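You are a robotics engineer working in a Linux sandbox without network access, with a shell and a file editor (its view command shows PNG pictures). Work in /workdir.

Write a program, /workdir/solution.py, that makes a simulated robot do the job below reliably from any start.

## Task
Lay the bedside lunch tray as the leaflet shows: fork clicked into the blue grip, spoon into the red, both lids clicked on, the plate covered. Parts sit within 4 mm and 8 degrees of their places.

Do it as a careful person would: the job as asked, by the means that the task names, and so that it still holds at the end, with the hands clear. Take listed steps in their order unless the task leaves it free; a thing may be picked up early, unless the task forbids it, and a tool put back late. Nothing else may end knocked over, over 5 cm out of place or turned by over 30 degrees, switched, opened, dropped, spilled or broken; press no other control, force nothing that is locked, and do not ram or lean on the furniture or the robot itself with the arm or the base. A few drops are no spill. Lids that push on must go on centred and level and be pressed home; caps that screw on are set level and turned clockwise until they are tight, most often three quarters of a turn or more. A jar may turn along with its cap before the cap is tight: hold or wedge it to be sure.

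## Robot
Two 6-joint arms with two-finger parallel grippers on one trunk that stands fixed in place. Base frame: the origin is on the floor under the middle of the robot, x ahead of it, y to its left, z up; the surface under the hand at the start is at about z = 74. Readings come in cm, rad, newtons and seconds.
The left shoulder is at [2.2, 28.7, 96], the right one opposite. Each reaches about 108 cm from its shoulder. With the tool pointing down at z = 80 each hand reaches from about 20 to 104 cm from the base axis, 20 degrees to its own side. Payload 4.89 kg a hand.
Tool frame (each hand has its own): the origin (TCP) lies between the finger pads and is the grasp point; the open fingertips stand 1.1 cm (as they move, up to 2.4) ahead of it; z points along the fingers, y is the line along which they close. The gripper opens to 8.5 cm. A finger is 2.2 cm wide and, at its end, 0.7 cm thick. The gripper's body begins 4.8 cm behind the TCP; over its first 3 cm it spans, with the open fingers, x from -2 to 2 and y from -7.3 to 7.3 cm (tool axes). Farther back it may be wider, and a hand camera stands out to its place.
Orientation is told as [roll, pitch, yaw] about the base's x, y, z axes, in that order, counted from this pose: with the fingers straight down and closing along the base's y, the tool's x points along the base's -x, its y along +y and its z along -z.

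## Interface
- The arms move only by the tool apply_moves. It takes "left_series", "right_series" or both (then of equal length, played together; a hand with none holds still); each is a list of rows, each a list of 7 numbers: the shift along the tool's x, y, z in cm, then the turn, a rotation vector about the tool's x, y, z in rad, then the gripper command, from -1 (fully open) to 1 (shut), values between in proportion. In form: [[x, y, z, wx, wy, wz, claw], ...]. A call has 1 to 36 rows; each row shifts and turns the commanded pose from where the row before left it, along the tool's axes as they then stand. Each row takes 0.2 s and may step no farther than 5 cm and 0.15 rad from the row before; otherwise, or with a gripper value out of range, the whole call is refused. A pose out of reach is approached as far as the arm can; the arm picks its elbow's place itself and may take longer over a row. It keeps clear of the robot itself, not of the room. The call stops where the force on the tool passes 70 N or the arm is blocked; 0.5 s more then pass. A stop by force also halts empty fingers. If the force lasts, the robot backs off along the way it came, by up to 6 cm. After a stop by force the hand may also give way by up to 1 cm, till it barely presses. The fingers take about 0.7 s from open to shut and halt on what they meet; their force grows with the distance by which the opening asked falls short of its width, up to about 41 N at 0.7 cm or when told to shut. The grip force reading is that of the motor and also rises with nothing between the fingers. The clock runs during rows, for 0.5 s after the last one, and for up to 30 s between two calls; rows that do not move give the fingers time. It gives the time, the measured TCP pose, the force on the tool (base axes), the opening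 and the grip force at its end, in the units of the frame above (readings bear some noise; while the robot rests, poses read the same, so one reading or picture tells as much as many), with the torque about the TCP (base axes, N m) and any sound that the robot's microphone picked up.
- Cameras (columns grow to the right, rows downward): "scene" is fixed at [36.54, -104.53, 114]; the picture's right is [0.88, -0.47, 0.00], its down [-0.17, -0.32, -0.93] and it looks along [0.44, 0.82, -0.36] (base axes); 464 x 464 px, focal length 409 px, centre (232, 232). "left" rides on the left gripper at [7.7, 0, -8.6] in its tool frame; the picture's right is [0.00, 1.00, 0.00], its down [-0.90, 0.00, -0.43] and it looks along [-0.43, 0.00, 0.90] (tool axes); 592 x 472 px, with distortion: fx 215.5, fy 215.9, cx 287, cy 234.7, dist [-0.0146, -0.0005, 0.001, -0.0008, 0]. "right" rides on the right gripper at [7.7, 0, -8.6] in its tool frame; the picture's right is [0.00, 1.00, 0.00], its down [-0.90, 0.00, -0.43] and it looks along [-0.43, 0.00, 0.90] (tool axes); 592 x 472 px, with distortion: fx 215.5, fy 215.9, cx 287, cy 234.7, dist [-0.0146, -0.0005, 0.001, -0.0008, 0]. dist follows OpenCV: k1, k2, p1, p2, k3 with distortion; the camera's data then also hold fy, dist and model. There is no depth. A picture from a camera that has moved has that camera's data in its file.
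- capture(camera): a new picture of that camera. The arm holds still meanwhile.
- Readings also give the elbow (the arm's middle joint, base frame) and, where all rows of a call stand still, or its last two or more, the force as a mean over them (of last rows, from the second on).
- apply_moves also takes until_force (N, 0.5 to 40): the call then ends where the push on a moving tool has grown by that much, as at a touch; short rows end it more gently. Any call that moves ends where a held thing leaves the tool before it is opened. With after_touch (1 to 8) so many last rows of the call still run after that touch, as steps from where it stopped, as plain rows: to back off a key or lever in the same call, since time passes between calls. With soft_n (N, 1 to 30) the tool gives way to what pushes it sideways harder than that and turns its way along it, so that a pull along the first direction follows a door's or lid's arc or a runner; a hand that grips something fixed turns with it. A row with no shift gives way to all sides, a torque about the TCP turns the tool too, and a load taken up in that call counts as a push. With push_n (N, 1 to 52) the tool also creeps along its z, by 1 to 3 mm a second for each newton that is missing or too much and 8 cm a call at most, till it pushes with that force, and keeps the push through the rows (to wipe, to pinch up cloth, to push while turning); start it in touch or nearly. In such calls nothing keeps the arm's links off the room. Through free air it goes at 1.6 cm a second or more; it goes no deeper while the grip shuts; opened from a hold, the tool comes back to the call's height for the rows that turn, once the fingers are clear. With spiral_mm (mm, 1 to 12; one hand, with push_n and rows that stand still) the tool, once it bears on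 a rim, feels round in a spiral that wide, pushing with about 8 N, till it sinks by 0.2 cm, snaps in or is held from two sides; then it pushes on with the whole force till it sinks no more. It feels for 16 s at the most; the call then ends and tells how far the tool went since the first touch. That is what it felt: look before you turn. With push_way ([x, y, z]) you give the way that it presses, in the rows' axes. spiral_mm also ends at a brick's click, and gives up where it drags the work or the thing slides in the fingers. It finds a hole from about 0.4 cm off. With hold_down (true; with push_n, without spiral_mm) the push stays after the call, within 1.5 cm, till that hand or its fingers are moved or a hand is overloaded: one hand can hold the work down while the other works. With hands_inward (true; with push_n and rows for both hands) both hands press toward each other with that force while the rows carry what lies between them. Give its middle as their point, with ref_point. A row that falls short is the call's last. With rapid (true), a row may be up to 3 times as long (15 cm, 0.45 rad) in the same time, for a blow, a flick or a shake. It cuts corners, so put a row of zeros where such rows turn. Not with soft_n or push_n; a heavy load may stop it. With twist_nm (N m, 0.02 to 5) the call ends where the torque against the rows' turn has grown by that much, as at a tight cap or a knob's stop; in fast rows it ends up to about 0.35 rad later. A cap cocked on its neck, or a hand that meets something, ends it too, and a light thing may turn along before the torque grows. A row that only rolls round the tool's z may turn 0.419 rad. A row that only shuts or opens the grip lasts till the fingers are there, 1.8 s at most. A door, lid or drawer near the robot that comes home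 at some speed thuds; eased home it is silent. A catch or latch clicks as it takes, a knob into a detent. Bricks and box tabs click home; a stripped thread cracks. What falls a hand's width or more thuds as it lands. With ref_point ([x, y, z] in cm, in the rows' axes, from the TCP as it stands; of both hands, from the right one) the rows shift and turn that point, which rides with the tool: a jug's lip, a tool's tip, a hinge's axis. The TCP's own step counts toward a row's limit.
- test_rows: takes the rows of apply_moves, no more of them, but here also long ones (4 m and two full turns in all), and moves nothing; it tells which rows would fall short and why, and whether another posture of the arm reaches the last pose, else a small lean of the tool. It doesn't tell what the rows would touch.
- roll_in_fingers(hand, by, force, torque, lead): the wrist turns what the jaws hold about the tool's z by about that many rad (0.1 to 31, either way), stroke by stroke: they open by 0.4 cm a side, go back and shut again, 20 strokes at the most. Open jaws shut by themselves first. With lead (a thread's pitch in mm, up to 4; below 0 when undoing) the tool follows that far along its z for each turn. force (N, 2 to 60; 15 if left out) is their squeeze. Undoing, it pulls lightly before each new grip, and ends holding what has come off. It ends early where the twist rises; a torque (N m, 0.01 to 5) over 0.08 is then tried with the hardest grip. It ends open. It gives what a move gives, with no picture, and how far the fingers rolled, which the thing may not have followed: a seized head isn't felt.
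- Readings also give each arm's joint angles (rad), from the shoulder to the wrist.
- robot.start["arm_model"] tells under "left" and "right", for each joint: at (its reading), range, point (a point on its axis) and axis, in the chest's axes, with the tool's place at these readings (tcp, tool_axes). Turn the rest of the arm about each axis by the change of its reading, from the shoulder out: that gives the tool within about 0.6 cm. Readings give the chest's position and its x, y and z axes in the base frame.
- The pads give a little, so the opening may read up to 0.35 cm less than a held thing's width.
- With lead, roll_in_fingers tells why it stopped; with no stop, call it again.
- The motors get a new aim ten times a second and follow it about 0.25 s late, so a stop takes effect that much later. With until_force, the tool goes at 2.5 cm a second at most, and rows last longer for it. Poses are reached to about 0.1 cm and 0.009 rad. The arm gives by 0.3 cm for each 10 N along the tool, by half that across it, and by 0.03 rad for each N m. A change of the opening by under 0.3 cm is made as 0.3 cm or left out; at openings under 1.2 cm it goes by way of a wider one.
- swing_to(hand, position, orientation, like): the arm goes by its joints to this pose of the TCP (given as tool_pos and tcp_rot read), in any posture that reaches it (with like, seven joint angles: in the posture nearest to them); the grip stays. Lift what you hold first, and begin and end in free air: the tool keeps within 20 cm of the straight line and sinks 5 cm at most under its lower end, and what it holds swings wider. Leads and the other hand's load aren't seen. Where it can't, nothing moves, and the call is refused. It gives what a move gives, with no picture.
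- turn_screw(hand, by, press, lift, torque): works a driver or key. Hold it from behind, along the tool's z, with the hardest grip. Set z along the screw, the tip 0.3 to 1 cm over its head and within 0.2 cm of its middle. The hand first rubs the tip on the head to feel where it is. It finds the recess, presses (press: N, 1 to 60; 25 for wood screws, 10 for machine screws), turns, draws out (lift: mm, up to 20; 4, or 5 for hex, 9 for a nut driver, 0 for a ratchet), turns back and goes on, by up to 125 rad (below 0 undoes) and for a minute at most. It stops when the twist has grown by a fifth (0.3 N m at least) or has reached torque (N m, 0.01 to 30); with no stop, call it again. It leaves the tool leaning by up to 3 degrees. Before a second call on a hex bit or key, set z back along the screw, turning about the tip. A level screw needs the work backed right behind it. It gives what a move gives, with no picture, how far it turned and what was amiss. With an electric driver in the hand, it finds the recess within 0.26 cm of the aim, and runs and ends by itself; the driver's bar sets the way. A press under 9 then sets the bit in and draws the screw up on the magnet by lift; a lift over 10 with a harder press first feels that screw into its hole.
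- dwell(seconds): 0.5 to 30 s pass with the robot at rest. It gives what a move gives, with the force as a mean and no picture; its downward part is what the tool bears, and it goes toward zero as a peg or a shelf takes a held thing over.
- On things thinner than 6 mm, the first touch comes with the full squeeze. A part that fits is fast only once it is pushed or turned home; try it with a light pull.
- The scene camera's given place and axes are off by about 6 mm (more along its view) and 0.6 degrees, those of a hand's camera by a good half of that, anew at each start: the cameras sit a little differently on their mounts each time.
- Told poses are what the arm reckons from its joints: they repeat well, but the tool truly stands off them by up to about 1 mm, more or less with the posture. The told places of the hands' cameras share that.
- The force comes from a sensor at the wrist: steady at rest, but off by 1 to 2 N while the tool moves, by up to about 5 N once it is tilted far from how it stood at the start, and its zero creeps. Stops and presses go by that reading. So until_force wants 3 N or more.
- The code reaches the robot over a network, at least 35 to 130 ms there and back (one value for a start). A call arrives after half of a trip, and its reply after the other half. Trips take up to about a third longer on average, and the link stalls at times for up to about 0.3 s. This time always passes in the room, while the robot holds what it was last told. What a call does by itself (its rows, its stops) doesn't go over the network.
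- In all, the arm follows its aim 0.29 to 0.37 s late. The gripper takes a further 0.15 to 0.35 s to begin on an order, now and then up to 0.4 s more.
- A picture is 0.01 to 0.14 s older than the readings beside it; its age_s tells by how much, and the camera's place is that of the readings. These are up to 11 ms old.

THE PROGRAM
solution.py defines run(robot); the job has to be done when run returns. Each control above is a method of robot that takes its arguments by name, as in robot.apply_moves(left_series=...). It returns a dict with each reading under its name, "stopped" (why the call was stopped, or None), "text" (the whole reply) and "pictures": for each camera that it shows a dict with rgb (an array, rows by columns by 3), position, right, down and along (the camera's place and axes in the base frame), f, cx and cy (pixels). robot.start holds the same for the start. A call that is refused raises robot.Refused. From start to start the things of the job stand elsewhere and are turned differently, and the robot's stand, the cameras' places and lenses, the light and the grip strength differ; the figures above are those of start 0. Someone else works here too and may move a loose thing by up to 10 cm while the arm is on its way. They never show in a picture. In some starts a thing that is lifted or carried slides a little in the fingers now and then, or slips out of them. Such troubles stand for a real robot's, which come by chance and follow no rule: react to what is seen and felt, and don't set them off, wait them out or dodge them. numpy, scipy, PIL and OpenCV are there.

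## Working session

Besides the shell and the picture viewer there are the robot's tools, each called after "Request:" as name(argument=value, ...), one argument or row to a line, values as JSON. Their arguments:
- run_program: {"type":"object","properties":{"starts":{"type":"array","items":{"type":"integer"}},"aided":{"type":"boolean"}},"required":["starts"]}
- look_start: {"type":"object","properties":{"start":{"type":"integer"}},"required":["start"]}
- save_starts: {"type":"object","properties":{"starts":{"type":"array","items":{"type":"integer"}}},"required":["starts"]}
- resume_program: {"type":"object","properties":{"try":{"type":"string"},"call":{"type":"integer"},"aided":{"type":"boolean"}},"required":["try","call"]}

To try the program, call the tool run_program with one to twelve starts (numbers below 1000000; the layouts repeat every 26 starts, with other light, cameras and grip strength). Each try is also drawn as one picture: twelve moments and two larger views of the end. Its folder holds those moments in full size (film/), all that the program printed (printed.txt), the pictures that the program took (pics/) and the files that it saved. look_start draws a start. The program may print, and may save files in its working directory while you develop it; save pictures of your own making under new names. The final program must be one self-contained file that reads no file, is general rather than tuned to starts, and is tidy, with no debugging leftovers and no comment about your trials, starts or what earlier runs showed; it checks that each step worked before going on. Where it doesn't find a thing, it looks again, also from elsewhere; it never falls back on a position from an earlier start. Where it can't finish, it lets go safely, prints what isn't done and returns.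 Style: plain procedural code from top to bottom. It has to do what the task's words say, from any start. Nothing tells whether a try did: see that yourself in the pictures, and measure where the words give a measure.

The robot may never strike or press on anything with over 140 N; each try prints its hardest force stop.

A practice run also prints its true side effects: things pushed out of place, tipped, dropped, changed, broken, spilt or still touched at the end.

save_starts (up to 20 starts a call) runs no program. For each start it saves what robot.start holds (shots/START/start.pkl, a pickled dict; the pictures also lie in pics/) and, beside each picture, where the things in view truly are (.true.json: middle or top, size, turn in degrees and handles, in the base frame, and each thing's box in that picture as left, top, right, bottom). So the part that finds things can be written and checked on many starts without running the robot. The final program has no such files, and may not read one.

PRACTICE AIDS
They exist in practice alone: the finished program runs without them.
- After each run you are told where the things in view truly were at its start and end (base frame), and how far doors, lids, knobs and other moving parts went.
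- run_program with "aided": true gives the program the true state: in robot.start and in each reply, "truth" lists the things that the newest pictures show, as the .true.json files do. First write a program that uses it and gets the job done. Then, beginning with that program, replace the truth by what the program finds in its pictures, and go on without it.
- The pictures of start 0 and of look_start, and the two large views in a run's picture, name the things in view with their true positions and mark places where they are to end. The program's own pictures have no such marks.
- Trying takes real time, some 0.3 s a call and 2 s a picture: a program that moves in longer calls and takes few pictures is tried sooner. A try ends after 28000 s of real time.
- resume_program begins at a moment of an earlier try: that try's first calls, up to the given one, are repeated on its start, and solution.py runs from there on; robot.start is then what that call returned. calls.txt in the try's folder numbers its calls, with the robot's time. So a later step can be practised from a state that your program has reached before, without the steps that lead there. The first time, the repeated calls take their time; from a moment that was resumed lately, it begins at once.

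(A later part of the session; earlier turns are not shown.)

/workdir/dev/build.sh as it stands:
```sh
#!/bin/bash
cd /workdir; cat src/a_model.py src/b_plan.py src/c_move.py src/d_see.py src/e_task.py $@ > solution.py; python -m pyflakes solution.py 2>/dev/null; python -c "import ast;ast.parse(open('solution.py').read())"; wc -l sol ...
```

```bash
cd /workdir; cat src/e_task.py | head -420
```

```text
# ----------------------------------------------------------------- looking

LOST, FOUND, SURE = 0.26, 0.33, 0.48  # grades of a fit
LOOSE = ("leaflet", "plate", "cover", "holder", "bowl", "bowl lid", "spout lid", "blue grip", "red grip",
         "pot", "card", "beaker", "cup", "rest", "spoon", "fork")
FOOT = {"card": 0.8, "fork": 1.4, "spoon": 1.4}
OVERVIEW = ((68, 42, 0, 0), (88, 38, 0, -12), (86, 10, 0, -12), (68, 8, 0, 0))
SECOND_LOOK = ((58, 55, -30, -20), (76, 58, 0, -15), (78, 24, 0, -25), (56, 16, 0, -15))
ROUND_ABOUT = ((0, -25), (-75, -25), (75, -25), (0, 25), (-140, -20), (0, 0), (-35, -35), (35, -35), (0, -45))
WIDE = (0.8, 0.6, 0.4, 0.25, 0.15, 0.1, 0.05)

# Parts whose outline is the same end for end: where a dark mark shows, and the turn that swaps the ends.
BORE = turned((0.1, 10), (0.3, 10), (0.5, 10), (0.9, 10)), pose(z=10, roll=180)
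MARKS = {"blue grip": BORE, "red grip": BORE,
         "card": (np.concatenate([np.linspace((-2.3, 0, z), (2.3, 0, z), 60) for z in (3.7, 3.9, 4.1)]), pose(z=5, pitch=180))}


def overview(stations=OVERVIEW):
    """Photograph the whole table from high above, each hand its own half."""
    views = []
    for hand, side in SIDE.items():
        park(OTHER[hand])
        for x, y, yaw, lean in stations:
            travel(hand, pose(x, y * side, 107, yaw * side, lean) @ DOWN)
            views.append(photograph(hand))
    park("right")
    return views


def look_at(hand, target, away, stations, count=4):
    """Photograph a point from the first few of the stations (yaw, lean) that the hand can take."""
    views = []
    park(OTHER[hand])
    maps = relief(hand)
    for yaw, lean in stations:
        end = viewpoint(target, away, yaw * SIDE[hand], lean)
        if (len(views) < count and np.isfinite(strain(hand, end[None], opening(hand), maps)[0])
                and route(hand, tool(hand), end, opening(hand), maps) is not None):
            travel(hand, end)
            views.append(photograph(hand))
    return views


def look_round(target, away, stations=ROUND_ABOUT, count=4):
    """Photograph a point from several sides, with the nearer hand."""
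    hand = "left" if target[1] > 0 else "right"
    park(OTHER[hand])
    jaws(hand, 8.5)
    return look_at(hand, target, away, stations, count)


def look_against(frame):
    """Photograph the origin of a frame from as near to its z axis as the hand gets."""
    target, side = frame[:3, 3], 1 if frame[1, 3] > 0 else -1
    stations = [(yaw, lean) for yaw in range(-180, 180, 30) for lean in (-45, -30, 30, 45)]
    stations.sort(key=lambda way: -(viewpoint(target, 18, way[0] * side, way[1]) @ CAMERA)[:3, 3] @ frame[:3, 2])
    return look_round(target, 18, stations, 2)


def note(name, frame):
    """Keep a thing's pose; what lies on the tray goes with the tray, and a standing card has its stand."""
    if name == "tray":
        for part in LAID:
            WORLD[part] = frame @ inv(WORLD["tray"]) @ WORLD[part]
    elif name == "card" and frame[2, 2] > 0.99 and np.abs((inv(WORLD["tray"]) @ frame)[:2, 3] / (20, 14)).max() > 1:
        WORLD["stand"] = frame @ pose(z=-FOOT["card"])
    WORLD[name] = frame


def postures(name):
    """The ways in which a thing can come to rest at the origin."""
    return [pose(yaw=yaw) for yaw in TURNS.get(name, (0,))] + [
        grounded(name, pose(yaw=yaw, roll=roll))
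        for roll in FALLS.get(name, ()) for yaw in range(0, 180 if name in MARKS else 360, 12)]


def calibrate(views, tray):
    """Fit the tray and, with it, how the cameras sit on their mounts."""
    return fit("tray", views, tray, (2, 2, 0, 0, 0, 0.1), mount_spread=(0.5,) * 3 + (0.01,) * 3, windows=WIDE)


def find_tray(views):
    """Search the middle of the table for the tray; give a rough pose."""
    screens = [screen(view, "tray") for view in views]
    for rough in scan("tray", views, screens, [pose(72, 0, TABLE, yaw) for yaw in range(0, 360, 10)], 28, 1.3, 1):
        ways = [rough @ pose(yaw=yaw + flip) for yaw in range(-6, 7, 2) for flip in (0, 180)]
        for closer in scan("tray", views, screens, ways, 2, 0.4, 1):
            return closer
    raise RuntimeError("the tray is not found")


def find_set_out(name, views):
    """Search the whole table for a thing that stands as it was set out; give its pose and the grade."""
    turns, z = TURNS.get(name, (0,)), TABLE + FOOT.get(name, 0)
    if name == "leaflet":
        return find(name, views, [pose(102, 0, z, yaw) for yaw in turns], 30, 1.0)
    if name in CUTLERY and "rest" in WORLD:
        return find(name, views, [WORLD["rest"] @ pose(z=FOOT[name], yaw=yaw) for yaw in range(-12, 13, 4)], 4, 0.3)
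    return best(find(name, views, [pose(79, y, z, yaw) for yaw in turns], 37, 0.7) for y in (-35, 35))


def survey():
    """Find the tray and every loose thing, and calibrate both cameras on the tray."""
    views = []
    WORLD.clear()
    for stations in (OVERVIEW, SECOND_LOOK):
        views += overview(stations)
        balance(views, block((48, 95), (-30, 22), (TABLE, TABLE)), 0.5)
        tray, grade = calibrate(views, find_tray(views))
        if grade > FOUND:
            note("tray", tray)
            balance(views, place(tray, block((-17, 17), (-11, 11), (FLOOR, FLOOR))), 1.0)
            for name in [name for name in LOOSE if name not in WORLD]:
                frame, grade = find_set_out(name, views)
                if grade > FOUND:
                    note(name, frame)
            if WORLD.keys() >= set(LOOSE):
                break
    if "tray" not in WORLD:
        raise RuntimeError("the tray is not found")
    close = [view for hand in ("right", "left") for view in
             look_at(hand, WORLD["tray"][:3, 3], 24, ((-60, -20), (0, -5), (110, -5), (-130, -10)))]
    for _ in range(2):
        note("tray", calibrate(views + close, WORLD["tray"])[0])
    for name in [name for name in LOOSE if name in WORLD]:
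        frame = WORLD["tray"] @ inv(tray) @ WORLD[name]
        note(name, fit(name, views, frame, resting(name, frame), windows=WIDE)[0])


def right_way_round(name, views, frame):
    """Turn a pose end for end if the part's dark mark shows at the other end."""
    mark, swap = MARKS[name]
    votes = []
    for way in (frame, frame @ swap):
        points, shades = place(way, mark), []
        for view in views if name == "card" else look_against(way @ pose(z=10)):
            sight = (inv(way) @ camera_of(view))[:3, 3] - mark.mean(0)
            pixels = project(view, points)
            if ((abs(sight[1]) if name == "card" else sight[2]) > 0.4 * norm(sight)
                    and (lookup(screen(view, name), pixels) < points[:, 2]).all()):
                dark, light = np.percentile(lookup(view["tone"][..., 0], pixels), (8, 85)) + 10
                shades.append(np.log(light / dark))
        votes.append(np.mean(shades or [0.3]))
    return frame if votes[0] >= votes[1] else frame @ swap


def loosely(name):
    """How far a rough pose may be off if nothing is known of how the thing lies."""
    return (0.4, 0.8, 0.4, 0.12, 0.05, 0.08) if name in CUTLERY else (0.6, 0.6, 0.6, 0.15, 0.15, 0.15)


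def find_fallen(name, views, last):
    """Search round a part's last known pose, however it lies there; a near fit counts for more."""
    x, y = place(last, np.concatenate(SOLIDS[name])).mean(0)[:2]
    frames = [pose(x, y, TABLE + z) @ way for z in (0.1, 0.8, 1.6, 2.6, 4.0) for way in postures(name)]
    near = best([find(name, views, frames, 5, 0.45, loosely(name), 12), find(name, views, [last], 3, 0.5, loosely(name))])
    far = near if near[1] > 0.65 else find(name, views, frames, 13, 0.6, loosely(name), 20)
    return far if far[1] > 1.12 * near[1] else near


def search(name):
    """Find a part that is not where it was: near that place, however it lies, or else anywhere."""
    last = WORLD.pop(name, None)
    frame, grade = None, 0.0
    if last is not None:
        x, y = middle(name, last)[:2]
        frame, grade = find_fallen(name, look_round((x, y, TABLE + 2), 28), last)
    if grade < SURE:
        views = overview()
        frame, grade = best([(frame, grade)] + [
            find(name, views, [pose(79, y, TABLE + z) @ way for way in postures(name)], 37, 0.7, loosely(name))
            for y in (-35, 35) for z in (0, FOOT.get(name, FLOOR))])
    if grade > LOST:
        WORLD[name] = frame
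        views = look_round(middle(name, frame), 20)
        ways = [frame, frame @ pose(z=2 * middle(name)[2], roll=180)][:2 if frame[2, 2] < -0.5 else 1]
        frames = [way @ pose(yaw=yaw) for way in ways for yaw in twirls(name)]
        frame, grade = find(name, views, frames, 1.5, 0.3, loosely(name))
    if grade < FOUND:
        WORLD.pop(name, None)
        raise RuntimeError("the %s is not found" % name)
    if name in MARKS and abs(frame[2, 2]) < 0.8:
        WORLD[name] = frame
        frame = right_way_round(name, views, frame)
    note(name, pose(*frame[:3, 3], heading(frame)) if frame[2, 2] > np.cos(np.radians(3)) else frame)


def twirls(name):
    """Turns about a part's own axis that leave its outline much the same."""
    return TURNS[name] if name in ("plate", "holder", "spout lid") else (0,)


def recheck(name, view):
    """Correct a resting part's pose from a close picture; give how far it was off, in cm."""
    before = WORLD[name]
    frame, grade = fit(name, [view], before, resting(name, before))
    other, other_grade = find(name, [view], [before @ pose(yaw=yaw) for yaw in twirls(name)], 2.5, 0.3)
    if other_grade > 1.05 * grade:
        frame, grade = other, other_grade
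    if grade < (LOST if apart(before, frame) < 0.4 else FOUND):
        raise RuntimeError("the %s is not where it was" % name)
    note(name, frame)
    return apart(before, frame)


def recheck_load(hand):
    """See how the held part sits in the fingers, and whether it has slid; give the picture."""
    view = photograph(hand)
    name = HELD[hand][0]
    pads, deep = tool(hand) @ pose(z=1.5), name not in CUTLERY
    frame, grade = fit(name, [view], WORLD[name], (0.15, 0.05, 0, 0.02 * deep, 0.05 * deep, 0.03), pivot=pads)
    slid = hunt(name, [view], [screen(view, name)], WORLD[name], (0.9, 0, 0.9 * deep, 0, 0.15 * deep, 0), pads)
    slid, slid_grade = best(fit(name, [view], start, (0.15, 0.05, 0.15 * deep, 0.02 * deep, 0.05 * deep, 0.03), pivot=pads)
                            for start in (frame, slid))
    if slid_grade > 1.05 * grade and apart(frame, slid) > 0.35:
        frame, grade = slid, slid_grade
    if grade < 0.2:
        HELD[hand] = name, inv(tool(hand)) @ pose(z=-3.0) @ WORLD[name]
        raise RuntimeError("the %s has turned in the fingers" % name)
    if grade > FOUND:
        HELD[hand] = name, inv(tool(hand)) @ frame
        WORLD[name] = frame
    return view


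def on_top(name):
    """The part that goes on this one, if it is there; else None."""
    return next((part for part, (base, local, _) in STEPS.items() if base == name != "tray"
                 and part in WORLD and distance(WORLD[part], WORLD[name] @ local) < 3), None)


def gone(name, view):
    """Tell whether a picture that should show a thing plainly does not."""
    points = place(WORLD[name], sample(LINES[name], spacing_for(name, 40))[0])
    plain = (lookup(screen(view, name), project(view, points)) < points[:, 2]).mean() > (0.35 if name == "tray" else 0.7)
    return (plain and distance(camera_of(view), WORLD[name]) < 48
            and fit(name, [view], WORLD[name], resting(name, WORLD[name]))[1] < LOST)


def watch(view, target):
    """Find again whatever has left its place, by this picture; tell whether anything had."""
    names = [name for name in WORLD.keys() - {target, "rest", "stand"} if not on_top(name) and gone(name, view)]
    for name in names:
        if name == "leaflet":
            frame, grade = find_set_out(name, overview())
            WORLD[name] = frame if grade > FOUND else WORLD[name]
        elif name == "tray" or name in LAID:
            inspect()
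        else:
            search(name)
    return bool(names)


def goal_of(name):
    """Where a part belongs: on what carries it, but turned as the tray is. The loose cover splits the difference."""
    base, local, _ = STEPS[name]
    if base == "tray":
        return WORLD[base] @ local
    error = inv(WORLD[base]) @ goal_of(base)
    return WORLD[base] @ pose(*error[:2, 3] / 2 * (name == "cover"), yaw=heading(error)) @ local


def misplaced(name):
    """How far a part is from sitting in its place; over 1 is more than the play of its seat explains."""
    error = inv(goal_of(name)) @ WORLD[name]
    shift = middle(name, WORLD[name]) - middle(name, goal_of(name))
    if name in CRADLES:
        shift -= np.clip(shift @ WORLD[name][:3, 2], -0.3, 0.6) * WORLD[name][:3, 2]
    period = GRASPS[name]["period"]
    turn = abs((heading(error) + period / 2) % period - period / 2) if period > 10 else 0
    return max(norm(shift[:2]) / 0.45, shift[2] / 0.25, -shift[2] / 0.6, turn / 6, angle(error[:3, 2], (0, 0, 1)) / 6)


def inspect():
    """Measure the tray again, and strike from the list what no longer sits in its place and can be laid anew."""
    views = look_round(WORLD["tray"][:3, 3], 27)
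    tray, grade = fit("tray", views, WORLD["tray"], (0.5, 0.5, 0, 0, 0, 0.03), windows=WIDE)
    if grade < SURE:
        note("tray", find_tray(overview()))
        views = look_round(WORLD["tray"][:3, 3], 27)
        tray, grade = fit("tray", views, WORLD["tray"], (1, 1, 0, 0, 0, 0.05), windows=WIDE)
    note("tray", tray)
    for name in [name for name in LAID if name not in ("plate", "bowl", "beaker") or not on_top(name)]:
        frame, grade = fit(name, views, WORLD[name], resting(name, WORLD[name]))
        tipped, tipped_grade = fit(name, views, WORLD[name], loosely(name))
        if tipped_grade > 1.15 * grade and not on_top(name):
            frame, grade = tipped, tipped_grade
        if grade > FOUND:
            WORLD[name] = frame
        fast = {name, on_top(name), on_top(on_top(name))} & set(LAID) & {*CUTLERY, *LIDS}
        if not fast and (misplaced(name) > 1 or grade < FOUND and not on_top(name)):
            LAID[:] = [part for part in LAID if part not in (name, on_top(name))]


# ---------------------------------------------------------------- handling

NUDGES = np.array([(0, 0), (0, 0), (0.1, 0), (-0.1, 0), (0, 0.14), (0, -0.14), (0.2, 0), (-0.2, 0),
                   (0.1, 0.14), (-0.1, -0.14), (0.1, -0.14), (-0.1, 0.14), (0, 0.28), (0, -0.28),
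                   (0.25, 0.25), (-0.25, -0.25), (0.25, -0.25), (-0.25, 0.25)])


def take(name, goal):
    """Grasp a part so that it can go to a goal; give the hand, and the goal turned to suit the grasp."""
    spec = GRASPS[name]
    watched = 0
    for _ in range(7):
        choice = plan(name, WORLD[name], goal())
        if choice is None:
            raise RuntimeError("no hand can take the %s to its place" % name)
        hand, grasp, gap, deeper, end = choice
        park(OTHER[hand])
        if watched == 0:
            watched = 1
            views = look_at(hand, (WORLD[name] + end)[:3, 3] / 2, 36, ((0, 0), (0, -20), (-40, -30)), 1)
            if any(watch(view, name) for view in views):
                continue
        jaws(hand, gap)
        travel(hand, backed_off(WORLD[name] @ grasp))
        if recheck(name, photograph(hand)) > 0.8:
            continue
        settle(hand, backed_off(WORLD[name] @ grasp, 0.8))
        view = photograph(hand)
        if recheck(name, view) > 0.25:
            continue
        if watched < 3 and watch(view, name):
            watched += 1
            continue
        aim = pose(z=-deeper) @ WORLD[name] @ grasp
        STATE["tried"].append(aim)
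        if not move(hand, aim, 0.6, until_force=4):
            settle(hand, aim)
        if distance(tool(hand), aim) < 0.3 + 1.3 * deeper:
            jaws(hand, spec["squeeze"])
            if (abs(opening(hand) - spec["width"]) < min(0.5, 0.6 * spec["width"])
                    and STATE["reading"][hand + "_grip_force"] > 2):
                in_tool = inv(grasp)
                in_tool[2, 3] = (inv(tool(hand)) @ WORLD[name])[2, 3]
                HELD[hand] = name, in_tool
                STATE["origin"] = WORLD[name] = tool(hand) @ in_tool
                return hand, end
            jaws(hand, gap)
        move(hand, backed_off(tool(hand)))
        break
    raise RuntimeError("the %s could not be grasped" % name)


def lift(hand):
    move(hand, pose(z=2.5) @ tool(hand), 1.0)
    recheck_load(hand)


def let_go(hand):
    """Open the fingers a little and draw them back."""
    name, _ = HELD.pop(hand)
    jaws(hand, GRASPS[name]["width"] + 0.8)
    move(hand, backed_off(tool(hand), 0.5), 1.0)
    jaws(hand, GRASPS[name]["gap"])
    move(hand, backed_off(tool(hand), 0.5))


def put(hand, goal, depth):
    """Lower the held part into its place, feeling for the way in, and let go."""
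    name = HELD[hand][0]

    def aim(x, y, z):
        return pose(*WORLD["tray"][:3, :3] @ (x, y, z)) @ goal @ inv(HELD[hand][1])

    travel(hand, aim(0, 0, depth + 1.5))
    for x, y in NUDGES:
        view = recheck_load(hand)
        if gone("tray", view):
            raise RuntimeError("the tray is not where it was")
        if name == "card":  # its slot is so narrow that both have to be measured in one picture
            seen, _ = fit("tray", [view], WORLD["tray"], (0.2, 0.2, 0, 0, 0, 0.004), pivot=goal)
            x, y = (x, y) + (seen @ inv(WORLD["tray"]) @ goal - goal)[:3, 3] @ WORLD["tray"][:3, :2]
        settle(hand, aim(x, y, depth + 0.5))
        move(hand, aim(x, y, -0.7), 0.2, until_force=3)
        if tool(hand)[2, 3] < aim(x, y, 0.3)[2, 3]:
            let_go(hand)
            WORLD[name] = goal
            return
        move(hand, aim(x, y, depth + 1.2), 1.0)
    raise RuntimeError("the %s does not go into its place" % name)


def put_back(hand):
    """Set the held part down where it was taken, or else where it is."""
    try:
        travel(hand, pose(z=2.0) @ STATE["origin"] @ inv(HELD[hand][1]))
    finally:
        if hand in HELD:
            move(hand, pose(z=TABLE - tool(hand)[2, 3]) @ tool(hand), 0.3, until_force=3)
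            let_go(hand)


def stopovers(name, clear_of):
    """Places for a part to wait in, likeliest first and away from some other parts."""
    if name in CRADLES:
        yield goal_of(name) @ BORE[1], STEPS[name][2]
    spots = np.array([(x, y, TABLE) for x in range(-6, 30, 3) for y in range(-48, 49, 3)]) + WORLD["tray"][:3, 3] * [1, 0, 0]
    room = norm(np.concatenate(SOLIDS[name]) - middle(name), axis=1).max() + 1.5
    around_spots = spots[:, None] + np.concatenate([ring(radius, 0.1) for radius in np.linspace(0, room, 6)])
    spots = spots[headroom(relief("left", skip=[name])[2:3], around_spots)[0] > 0]
    for other in clear_of:
        spots = spots[norm(spots - middle(other, WORLD[other]), axis=1) > room + 12]
    spots = spots[np.argsort(norm(spots - (WORLD[name] + goal_of(name))[:3, 3] / 2, axis=1))]
    upright = [way for way in postures(name) if way[2, 2] > 0.9 and name != "card"]
    if name in TOPPLING:
        halfway = [pose(roll=90)]
    else:  # an overturned lid is let go so nearly upright that it tips the rest of the way
        axis, tilt = np.cross(WORLD[name][:3, 2], (0, 0, 1)), angle(WORLD[name][:3, 2], (0, 0, 1))
        halfway = [twist(np.r_[0, 0, 0, np.radians(tilt - rest) * axis / norm(axis)]) @ WORLD[name]
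                   for rest in (30, 55) if tilt > rest]
    halfway = [grounded(name, pose(yaw=yaw) @ way) for way in halfway for yaw in range(0, 360, 45)]
    for ways in (upright[::len(upright) // 4 + 1], halfway):
        for spot in spots[:36:9]:
            for way in ways:
                yield pose(*spot) @ way, 0.3
```

```bash
cd /workdir; cat src/e_task.py | tail -n +421; cat dev/t_flipfit.py
```

```text
def carry(name, goal, depth):
    """Take a part, set it down at a goal and see where it has come to rest."""
    hand, end = take(name, goal)
    lift(hand)
    put(hand, end, depth)
    recheck(name, photograph(hand))
    return hand


def set_aside(name, clear_of=()):
    """Set a part down on a free spot from which one grasp takes it to its place; tell whether there was a way."""
    for stop, depth in stopovers(name, clear_of):
        if plan(name, WORLD[name], stop) and (clear_of or plan(name, stop, goal_of(name))):
            park(carry(name, lambda: stop, depth))
            return True
    return False


def touch_down(hand, end, depth):
    """Bring the closed fingertips to a pose and lower them from there till they touch."""
    jaws(hand, 0.0)
    travel(hand, backed_off(end))
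    move(hand, end)
    if not move(hand, pose(z=-depth) @ end, 0.2, until_force=4):
        raise RuntimeError("the %s fingertips feel nothing" % hand)


def drag(name):
    """Slide or roll a part towards free room, under the fingertips."""
    points = place(WORLD[name], np.concatenate(SOLIDS[name]))
    maps = terrain(solids([name]))
    shift = max(ring(3.0, 0)[::3], key=lambda way: sum(
        np.minimum(headroom(maps, points[:, None] + share * way), 0).sum() for share in (0.3, 0.6, 1)))
    top = pose(*middle(name, WORLD[name])[:2] - 0.15 * shift[:2], points[:, 2].max() + 1.0)
    tools = np.array([top @ pose(yaw=yaw, pitch=lean) @ DOWN @ pose(z=-tip_ahead(0))
                      for yaw in range(0, 360, 30) for lean in (-30, -15, 0, 15)])
    hand = "left" if top[1, 3] > 0 else "right"
    costs = approach_strain(hand, pose(z=-0.7) @ tools, 0.0, relief(hand, skip=[name])) + 4 * tools[:, 2, 2]
    if not np.isfinite(costs.min()):
        raise RuntimeError("no hand can reach the %s" % name)
    touch_down(hand, tools[costs.argmin()], 1.0 + np.ptp(points[:, 2]))
    move(hand, pose(z=-0.15) @ tool(hand))
    move(hand, pose(*shift) @ tool(hand), 0.3, until_force=8)
    move(hand, backed_off(tool(hand)))


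def make_way(name):
    """If no single grasp takes a part to its place, set it aside, or else a loose neighbour that hems it in."""
    if plan(name, WORLD[name], goal_of(name)) or set_aside(name):
        return
    points = {part: place(WORLD[part], np.concatenate(SOLIDS[part])[::3]) for part in WORLD.keys() & STEPS.keys() - {*LAID}}
    gaps = sorted((norm(points[part][:, None] - points[name], axis=2).min(), part) for part in points if part != name)
    if any(gap < 7 and set_aside(part, [name]) for gap, part in gaps):
        return make_way(name)
    if name in CUTLERY or WORLD[name][2, 2] < 0.7:
        drag(name)
    raise RuntimeError("the %s is hemmed in" % name)


def hold_tray(hand, clear_of):
    """Press the tray onto the table with closed fingertips, out of the other hand's way."""
    maps = relief(hand, extra=clear_of)
    spots = np.array([(u, v, FLOOR + 1.0) for u in range(-16, 17, 2) for v in range(-9, 6, 2)])
    ways = [pose(yaw=yaw * SIDE[hand], pitch=-lean) @ DOWN @ pose(z=-tip_ahead(0))
            for yaw in (-90, -60, -30) for lean in (20, 30, 40)]
    tools = np.array([pose(*tip) @ way for tip in place(WORLD["tray"], spots) for way in ways])
    costs = approach_strain(hand, pose(z=-0.5) @ tools, 0.0, maps)
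    costs += 0.1 * norm(tools[:, :2, 3] - tool(OTHER[hand])[:2, 3], axis=1)
    if not np.isfinite(costs.min()):
        raise RuntimeError("no room to hold the tray")
    end = tools[costs.argmin()]
    touch_down(hand, end, 1.4)
    send(hand, np.zeros((5, 6)), push_n=30, push_way=[float(k) for k in -end[2, :3]], hold_down=True)


def push_till_click(hand, way, most, length):
    """Push in small steps along a direction; tell whether it clicked within that force and length."""
    rest, clicks = np.array(STATE["reading"][hand + "_wrist_force"]), STATE["clicks"]
    row = np.r_[0.12 * way @ tool(hand)[:3, :3], 0, 0, 0]
    for _ in range(int(length / 0.12)):
        send(hand, [row])
        force = (rest - STATE["reading"][hand + "_wrist_force"]) @ way
        if STATE["clicks"] > clicks or force > most:
            break
    send(hand, [-row * force / 6])
    return STATE["clicks"] > clicks


def thread(hand, name):
    """Bring the held cutlery's handle into the mouth of its grip and slide it in till it meets the catch."""
    grip, _, depth = STEPS[name]

    def aim(x, y, z):
        return goal_of(name) @ pose(x, y, z) @ inv(HELD[hand][1])

    travel(hand, aim(0, depth + 1.5, 1.0))
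    hold_tray(OTHER[hand], arm_pieces(hand, aim(0, 0, 0)))
    for x, z in NUDGES[:14]:
        recheck(grip, recheck_load(hand))
        settle(hand, aim(x, depth + 0.6, 1.5 * z))
        move(hand, aim(x, 0.5, 1.5 * z), 0.3, until_force=4)
        if distance(tool(hand), aim(0, 0, 0)) < depth - 1.6:
            return
        move(hand, aim(x, depth + 1.2, 1.5 * z), 0.5)
    raise RuntimeError("the %s does not go into its grip" % name)


def insert(name):
    """Click a piece of cutlery into its grip while the other hand holds the tray."""
    x, y, z = (inv(goal_of(name)) @ WORLD[name])[:3, 3]
    started = np.hypot(x, z) < 0.7 and -1 < y < 3.5 and angle(WORLD[name][:3, 1], goal_of(name)[:3, 1]) < 12
    if not started:
        make_way(name)
    hand, _ = take(name, lambda: WORLD[name] if started else goal_of(name))
    if started:
        hold_tray(OTHER[hand], arm_pieces(hand, tool(hand)))
    else:
        lift(hand)
        thread(hand, name)
    clicked = push_till_click(hand, -goal_of(name)[:3, 1], 28, 6.0)
    let_go(hand)
    move(OTHER[hand], pose(z=2.0) @ backed_off(tool(OTHER[hand])))
    view = photograph(hand)
    recheck(STEPS[name][0], view)
    if not clicked:
        raise RuntimeError("the %s did not click into its grip" % name)
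    WORLD[name] = goal_of(name)


def rolled(name, views):
    """Measure by how many degrees a piece of cutlery is rolled about the axis of its grip."""
    axis = pose(*middle(name))
    frame, grade = best(fit(name, views, goal_of(name) @ axis @ pose(pitch=turn) @ inv(axis), (0.1, 0.2, 0, 0, 0.15, 0.02))
                        for turn in range(0, 360, 30))
    if grade < FOUND:
        raise RuntimeError("the %s is not seen in its grip" % name)
    return np.degrees(untwist(inv(goal_of(name)) @ frame)[4])


def roll_grip(name, turn):
    """Roll a grip in its cradle, stroke by stroke, and the cutlery with it."""
    strokes = int(abs(turn) / 37) + 1
    axis, width = goal_of(name) @ pose(0, -6.4, 0.12), 3.4
    choices = []
    for hand in SIDE:
        maps = relief(hand, skip=[*CUTLERY, *CRADLES])
        for yaw in (90, -90):
            tools = np.array([axis @ pose(pitch=share * turn / strokes) @ pose(yaw=yaw) @ DOWN
                              @ pose(z=0.6 - tip_ahead(width)) for share in (-0.5, 0, 0.5)])
            choices.append((approach_strain(hand, tools, width, maps).sum(), hand, tools))
    cost, hand, tools = min(choices, key=lambda choice: choice[0])
    if not np.isfinite(cost):
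        raise RuntimeError("no hand can turn the %s" % name)
    park(OTHER[hand])
    jaws(hand, width)
    travel(hand, backed_off(tools[1]))
    settle(hand, pose(z=2.5) @ tools[1])
    move(hand, tools[1], 0.5, until_force=4)
    for _ in range(strokes):
        settle(hand, tools[0])
        jaws(hand, 0.0)
        follow(hand, [tool(hand), *pose(z=0.4) @ tools], 0.5)
        move(hand, pose(z=-0.2) @ tools[2], 0.2, until_force=3)
        jaws(hand, width)
    move(hand, tools[1])
    move(hand, backed_off(tools[1]))
    park(hand)


def level_cutlery():
    """See that fork and spoon lie level and the right way up, and make them if they do not."""
    for _ in range(7):
        views = look_round((goal_of("fork") + goal_of("spoon"))[:3, 3] / 2, 20)
        rolls = {name: rolled(name, views) for name in CUTLERY if name in LAID}
        name = max(rolls, key=lambda part: abs(rolls[part]))
        if abs(rolls[name]) < 4:
            return
        for hand in SIDE:
            park(hand)
        roll_grip(name, -rolls[name])
    raise RuntimeError("the cutlery does not lie level")


def press_lid(name):
    """Press a lid home with a fingertip on either side of its knob or spout."""
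    height, drop = LIDS[name]
    width = 3.4
    turns = (0, 180) if name == "spout lid" else range(0, 360, 15)
    tools = np.array([WORLD[name] @ pose(z=height + 0.4, yaw=90 + yaw) @ DOWN @ pose(z=-tip_ahead(width)) for yaw in turns])
    for hand in sorted(SIDE, key=lambda side: distance(tool(side), WORLD[name])):
        costs = approach_strain(hand, tools, width, relief(hand, skip=[name]))
        if np.isfinite(costs.min()):
            break
        park(hand)
    else:
        raise RuntimeError("the %s cannot be reached" % name)
    end = tools[costs.argmin()]
    park(OTHER[hand])
    jaws(hand, width)
    travel(hand, pose(z=4.0) @ end)
    settle(hand, end)
    clicked = push_till_click(hand, np.array([0, 0, -1.0]), 52, 3.6)
    move(hand, backed_off(end), 1.0)
    if not clicked:
        raise RuntimeError("the %s did not click on" % name)
    WORLD[name] = WORLD[name] @ pose(z=-drop)


def lay(name, again):
    """Do one step of the leaflet; on a later attempt, first see where things have got to."""
    for hand in list(HELD):
        put_back(hand)
    if name in WORLD and on_top(name) and not set_aside(on_top(name)):
        raise RuntimeError("the %s cannot be taken off" % on_top(name))
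    if again or name not in WORLD:
        search(name)
    if again:
        inspect()
    for hand in SIDE:
        park(hand)
    if name in CUTLERY:
        return insert(name)
    if misplaced(name) > 1 or name in LIDS and again > 2:
        make_way(name)
        carry(name, lambda: goal_of(name), STEPS[name][2])
        if misplaced(name) > 0.8:
            raise RuntimeError("the %s is not quite in its place" % name)
    if name in LIDS:
        press_lid(name)


def attempt(step, *arguments):
    """Run a step and tell whether it worked."""
    try:
        step(*arguments)
    except RuntimeError as problem:
        print("%.0f s: %s" % (STATE["reading"]["t"], problem))
        return False
    return True


def lay_all(tries):
    """Work through the steps that are still to do, each as soon as what it rests on is laid."""
    while True:
        due = [name for name, (base, _, _) in STEPS.items()
               if name not in LAID and base in LAID + ["tray"] and tries[name] < 8]
        if not due:
            return
        tries[due[0]] += 1
        if attempt(lay, due[0], tries[due[0]] - 1):
            LAID.append(due[0])
            if due[0] in ("spoon", "beaker"):
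                attempt(inspect)
            if due[0] == "spoon":
                attempt(level_cutlery)


def run(robot):
    begin(robot)
    if attempt(survey) or attempt(survey):
        tries = dict.fromkeys(STEPS, 0)
        for _ in range(3):
            lay_all(tries)
            for hand in list(HELD):
                attempt(put_back, hand)
            laid = len(LAID)
            if attempt(inspect) and len(LAID) == laid:
                break
    for hand in SIDE:
        attempt(park, hand)
    left_over = [name for name in STEPS if name not in LAID or misplaced(name) > 1]
    print("not done: " + ", ".join(left_over) if left_over else "the tray is laid")
exec(open('lib.py').read())
for d,n,i0 in (('026_start141','spout lid',779),('026_start141','spout lid',685),('026_start145','spout lid',799),('026_start147','spout lid',823),('026_start141','spout lid',652),('024_start131','spout lid',611),('024_start130','spout lid',1369),('026_start145','cup',170),('026_start145','cup',202),('026_start145','cup',270)):
    S=snaps('../runs/'+d); k=[s['id'] for s in S].index(i0); restore(S[k]); V=[load_view(s) for s in S[k:k+4]]
    t=[t for t in S[k]['truth'] if t['name']==TN[n]][0]
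    f,g=find_fallen(n,V,pose(*t['centre'][:2],80)@pose(1.5,-1))
    V=[load_view(s) for s in S[k+4:k+8]]; f1,g1=f,g
    ways=[f,f@pose(z=2*middle(n)[2],roll=180)][:2 if f[2,2]<-.5 else 1]
    f,g=find(n,V,[w@pose(yaw=y) for w in ways for y in twirls(n)],1.5,.3,loosely(n))
    print(d,n,'true',t['tilt'],'first %.0f %.2f'%(angle(f1[:3,2],(0,0,1)),g1),'found %.0f g %.2f e %.1f'%(angle(f[:3,2],(0,0,1)),g,norm(centre(n,f)-t['centre'])),flush=True)
```

```bash
cd /workdir/dev; sed -i 's/V=\[load_view(s) for s in S\[k+4:k+8\]\]; f1,g1=f,g/V=V+[load_view(s) for s in S[k+4:k+8]]; f1,g1=f,g/' t_flipfit.py; ./build.sh; cat lib.py | head -20; time python t_flipfit.py
```

```text
1657 solution.py
import sys,time,glob,pickle,os; os.environ['OMP_NUM_THREADS']='1'; sys.path[:0]=['/workdir','/workdir/dev']
import tw
exec(compile(''.join(open(f'/workdir/src/{n}.py').read() for n in('a_model','b_plan','c_move','d_see','e_task')),'SRC','exec'))
np.set_printoptions(suppress=True,linewidth=200,precision=3)
class Rep:
    def capture(s,camera): return dict(pictures={camera:s.p})
def reset():
    STATE.clear(); WORLD.clear(); HELD.clear(); LAID.clear()
    STATE.update(gains={h:np.ones(3) for h in SIDE},robot=Rep(),tried=[],claw={},shoulder={h:np.array([6,42.*s,96]) for h,s in SIDE.items()},mount={h:np.eye(4) for h in SIDE})
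def view_of(snap):
    p,t,l,h=snap[:4]; STATE['robot'].p=p; STATE['reading']=l; v=photograph(h); v['rgb']=p['rgb']; v['truth']=t; return v
def snaps(folder):
    S=pickle.load(open(folder+'/snaps.pkl','rb'))
    files=sorted((f for f in glob.glob(folder+'/pics/*.png') if not f.split('/')[-1].startswith('000_')),key=lambda f:int(f.split('/')[-1].split('_')[0]))
    for s,f in zip(S,files[len(files)-len(S):] if len(files)>len(S) else files): s['file']=f; s['folder']=folder
    return S
def restore(s):
    reset(); WORLD.update(s['world']); HELD.update(s['held']); LAID.extend(s['laid']); STATE['mount']=dict(s['mount']); STATE['gains'].update(s.get('gains') or gains_of(s['folder']))
    return load_view(s)
def load_view(s):
026_start141 spout lid true 17 first 167 0.75 found 15 g 0.78 e 0.0
026_start141 spout lid true 152 first 151 0.60 found 151 g 0.64 e 0.1
026_start145 spout lid true 151 first 153 0.69 found 153 g 0.72 e 0.2
026_start147 spout lid true 141 first 141 0.70 found 141 g 0.75 e 0.1
026_start141 spout lid true 109 first 109 0.74 found 109 g 0.74 e 0.1
024_start131 spout lid true 123 first 124 0.72 found 124 g 0.69 e 0.1
024_start130 spout lid true 27 first 26 0.78 found 25 g 0.79 e 0.1
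026_start145 cup true 45 first 49 0.60 found 46 g 0.71 e 0.1
026_start145 cup true 28 first 29 0.71 found 29 g 0.76 e 0.1
026_start145 cup true 40 first 42 0.70 found 41 g 0.70 e 0.0
real	1m26.315s
user	1m25.875s
sys	0m0.189s
```

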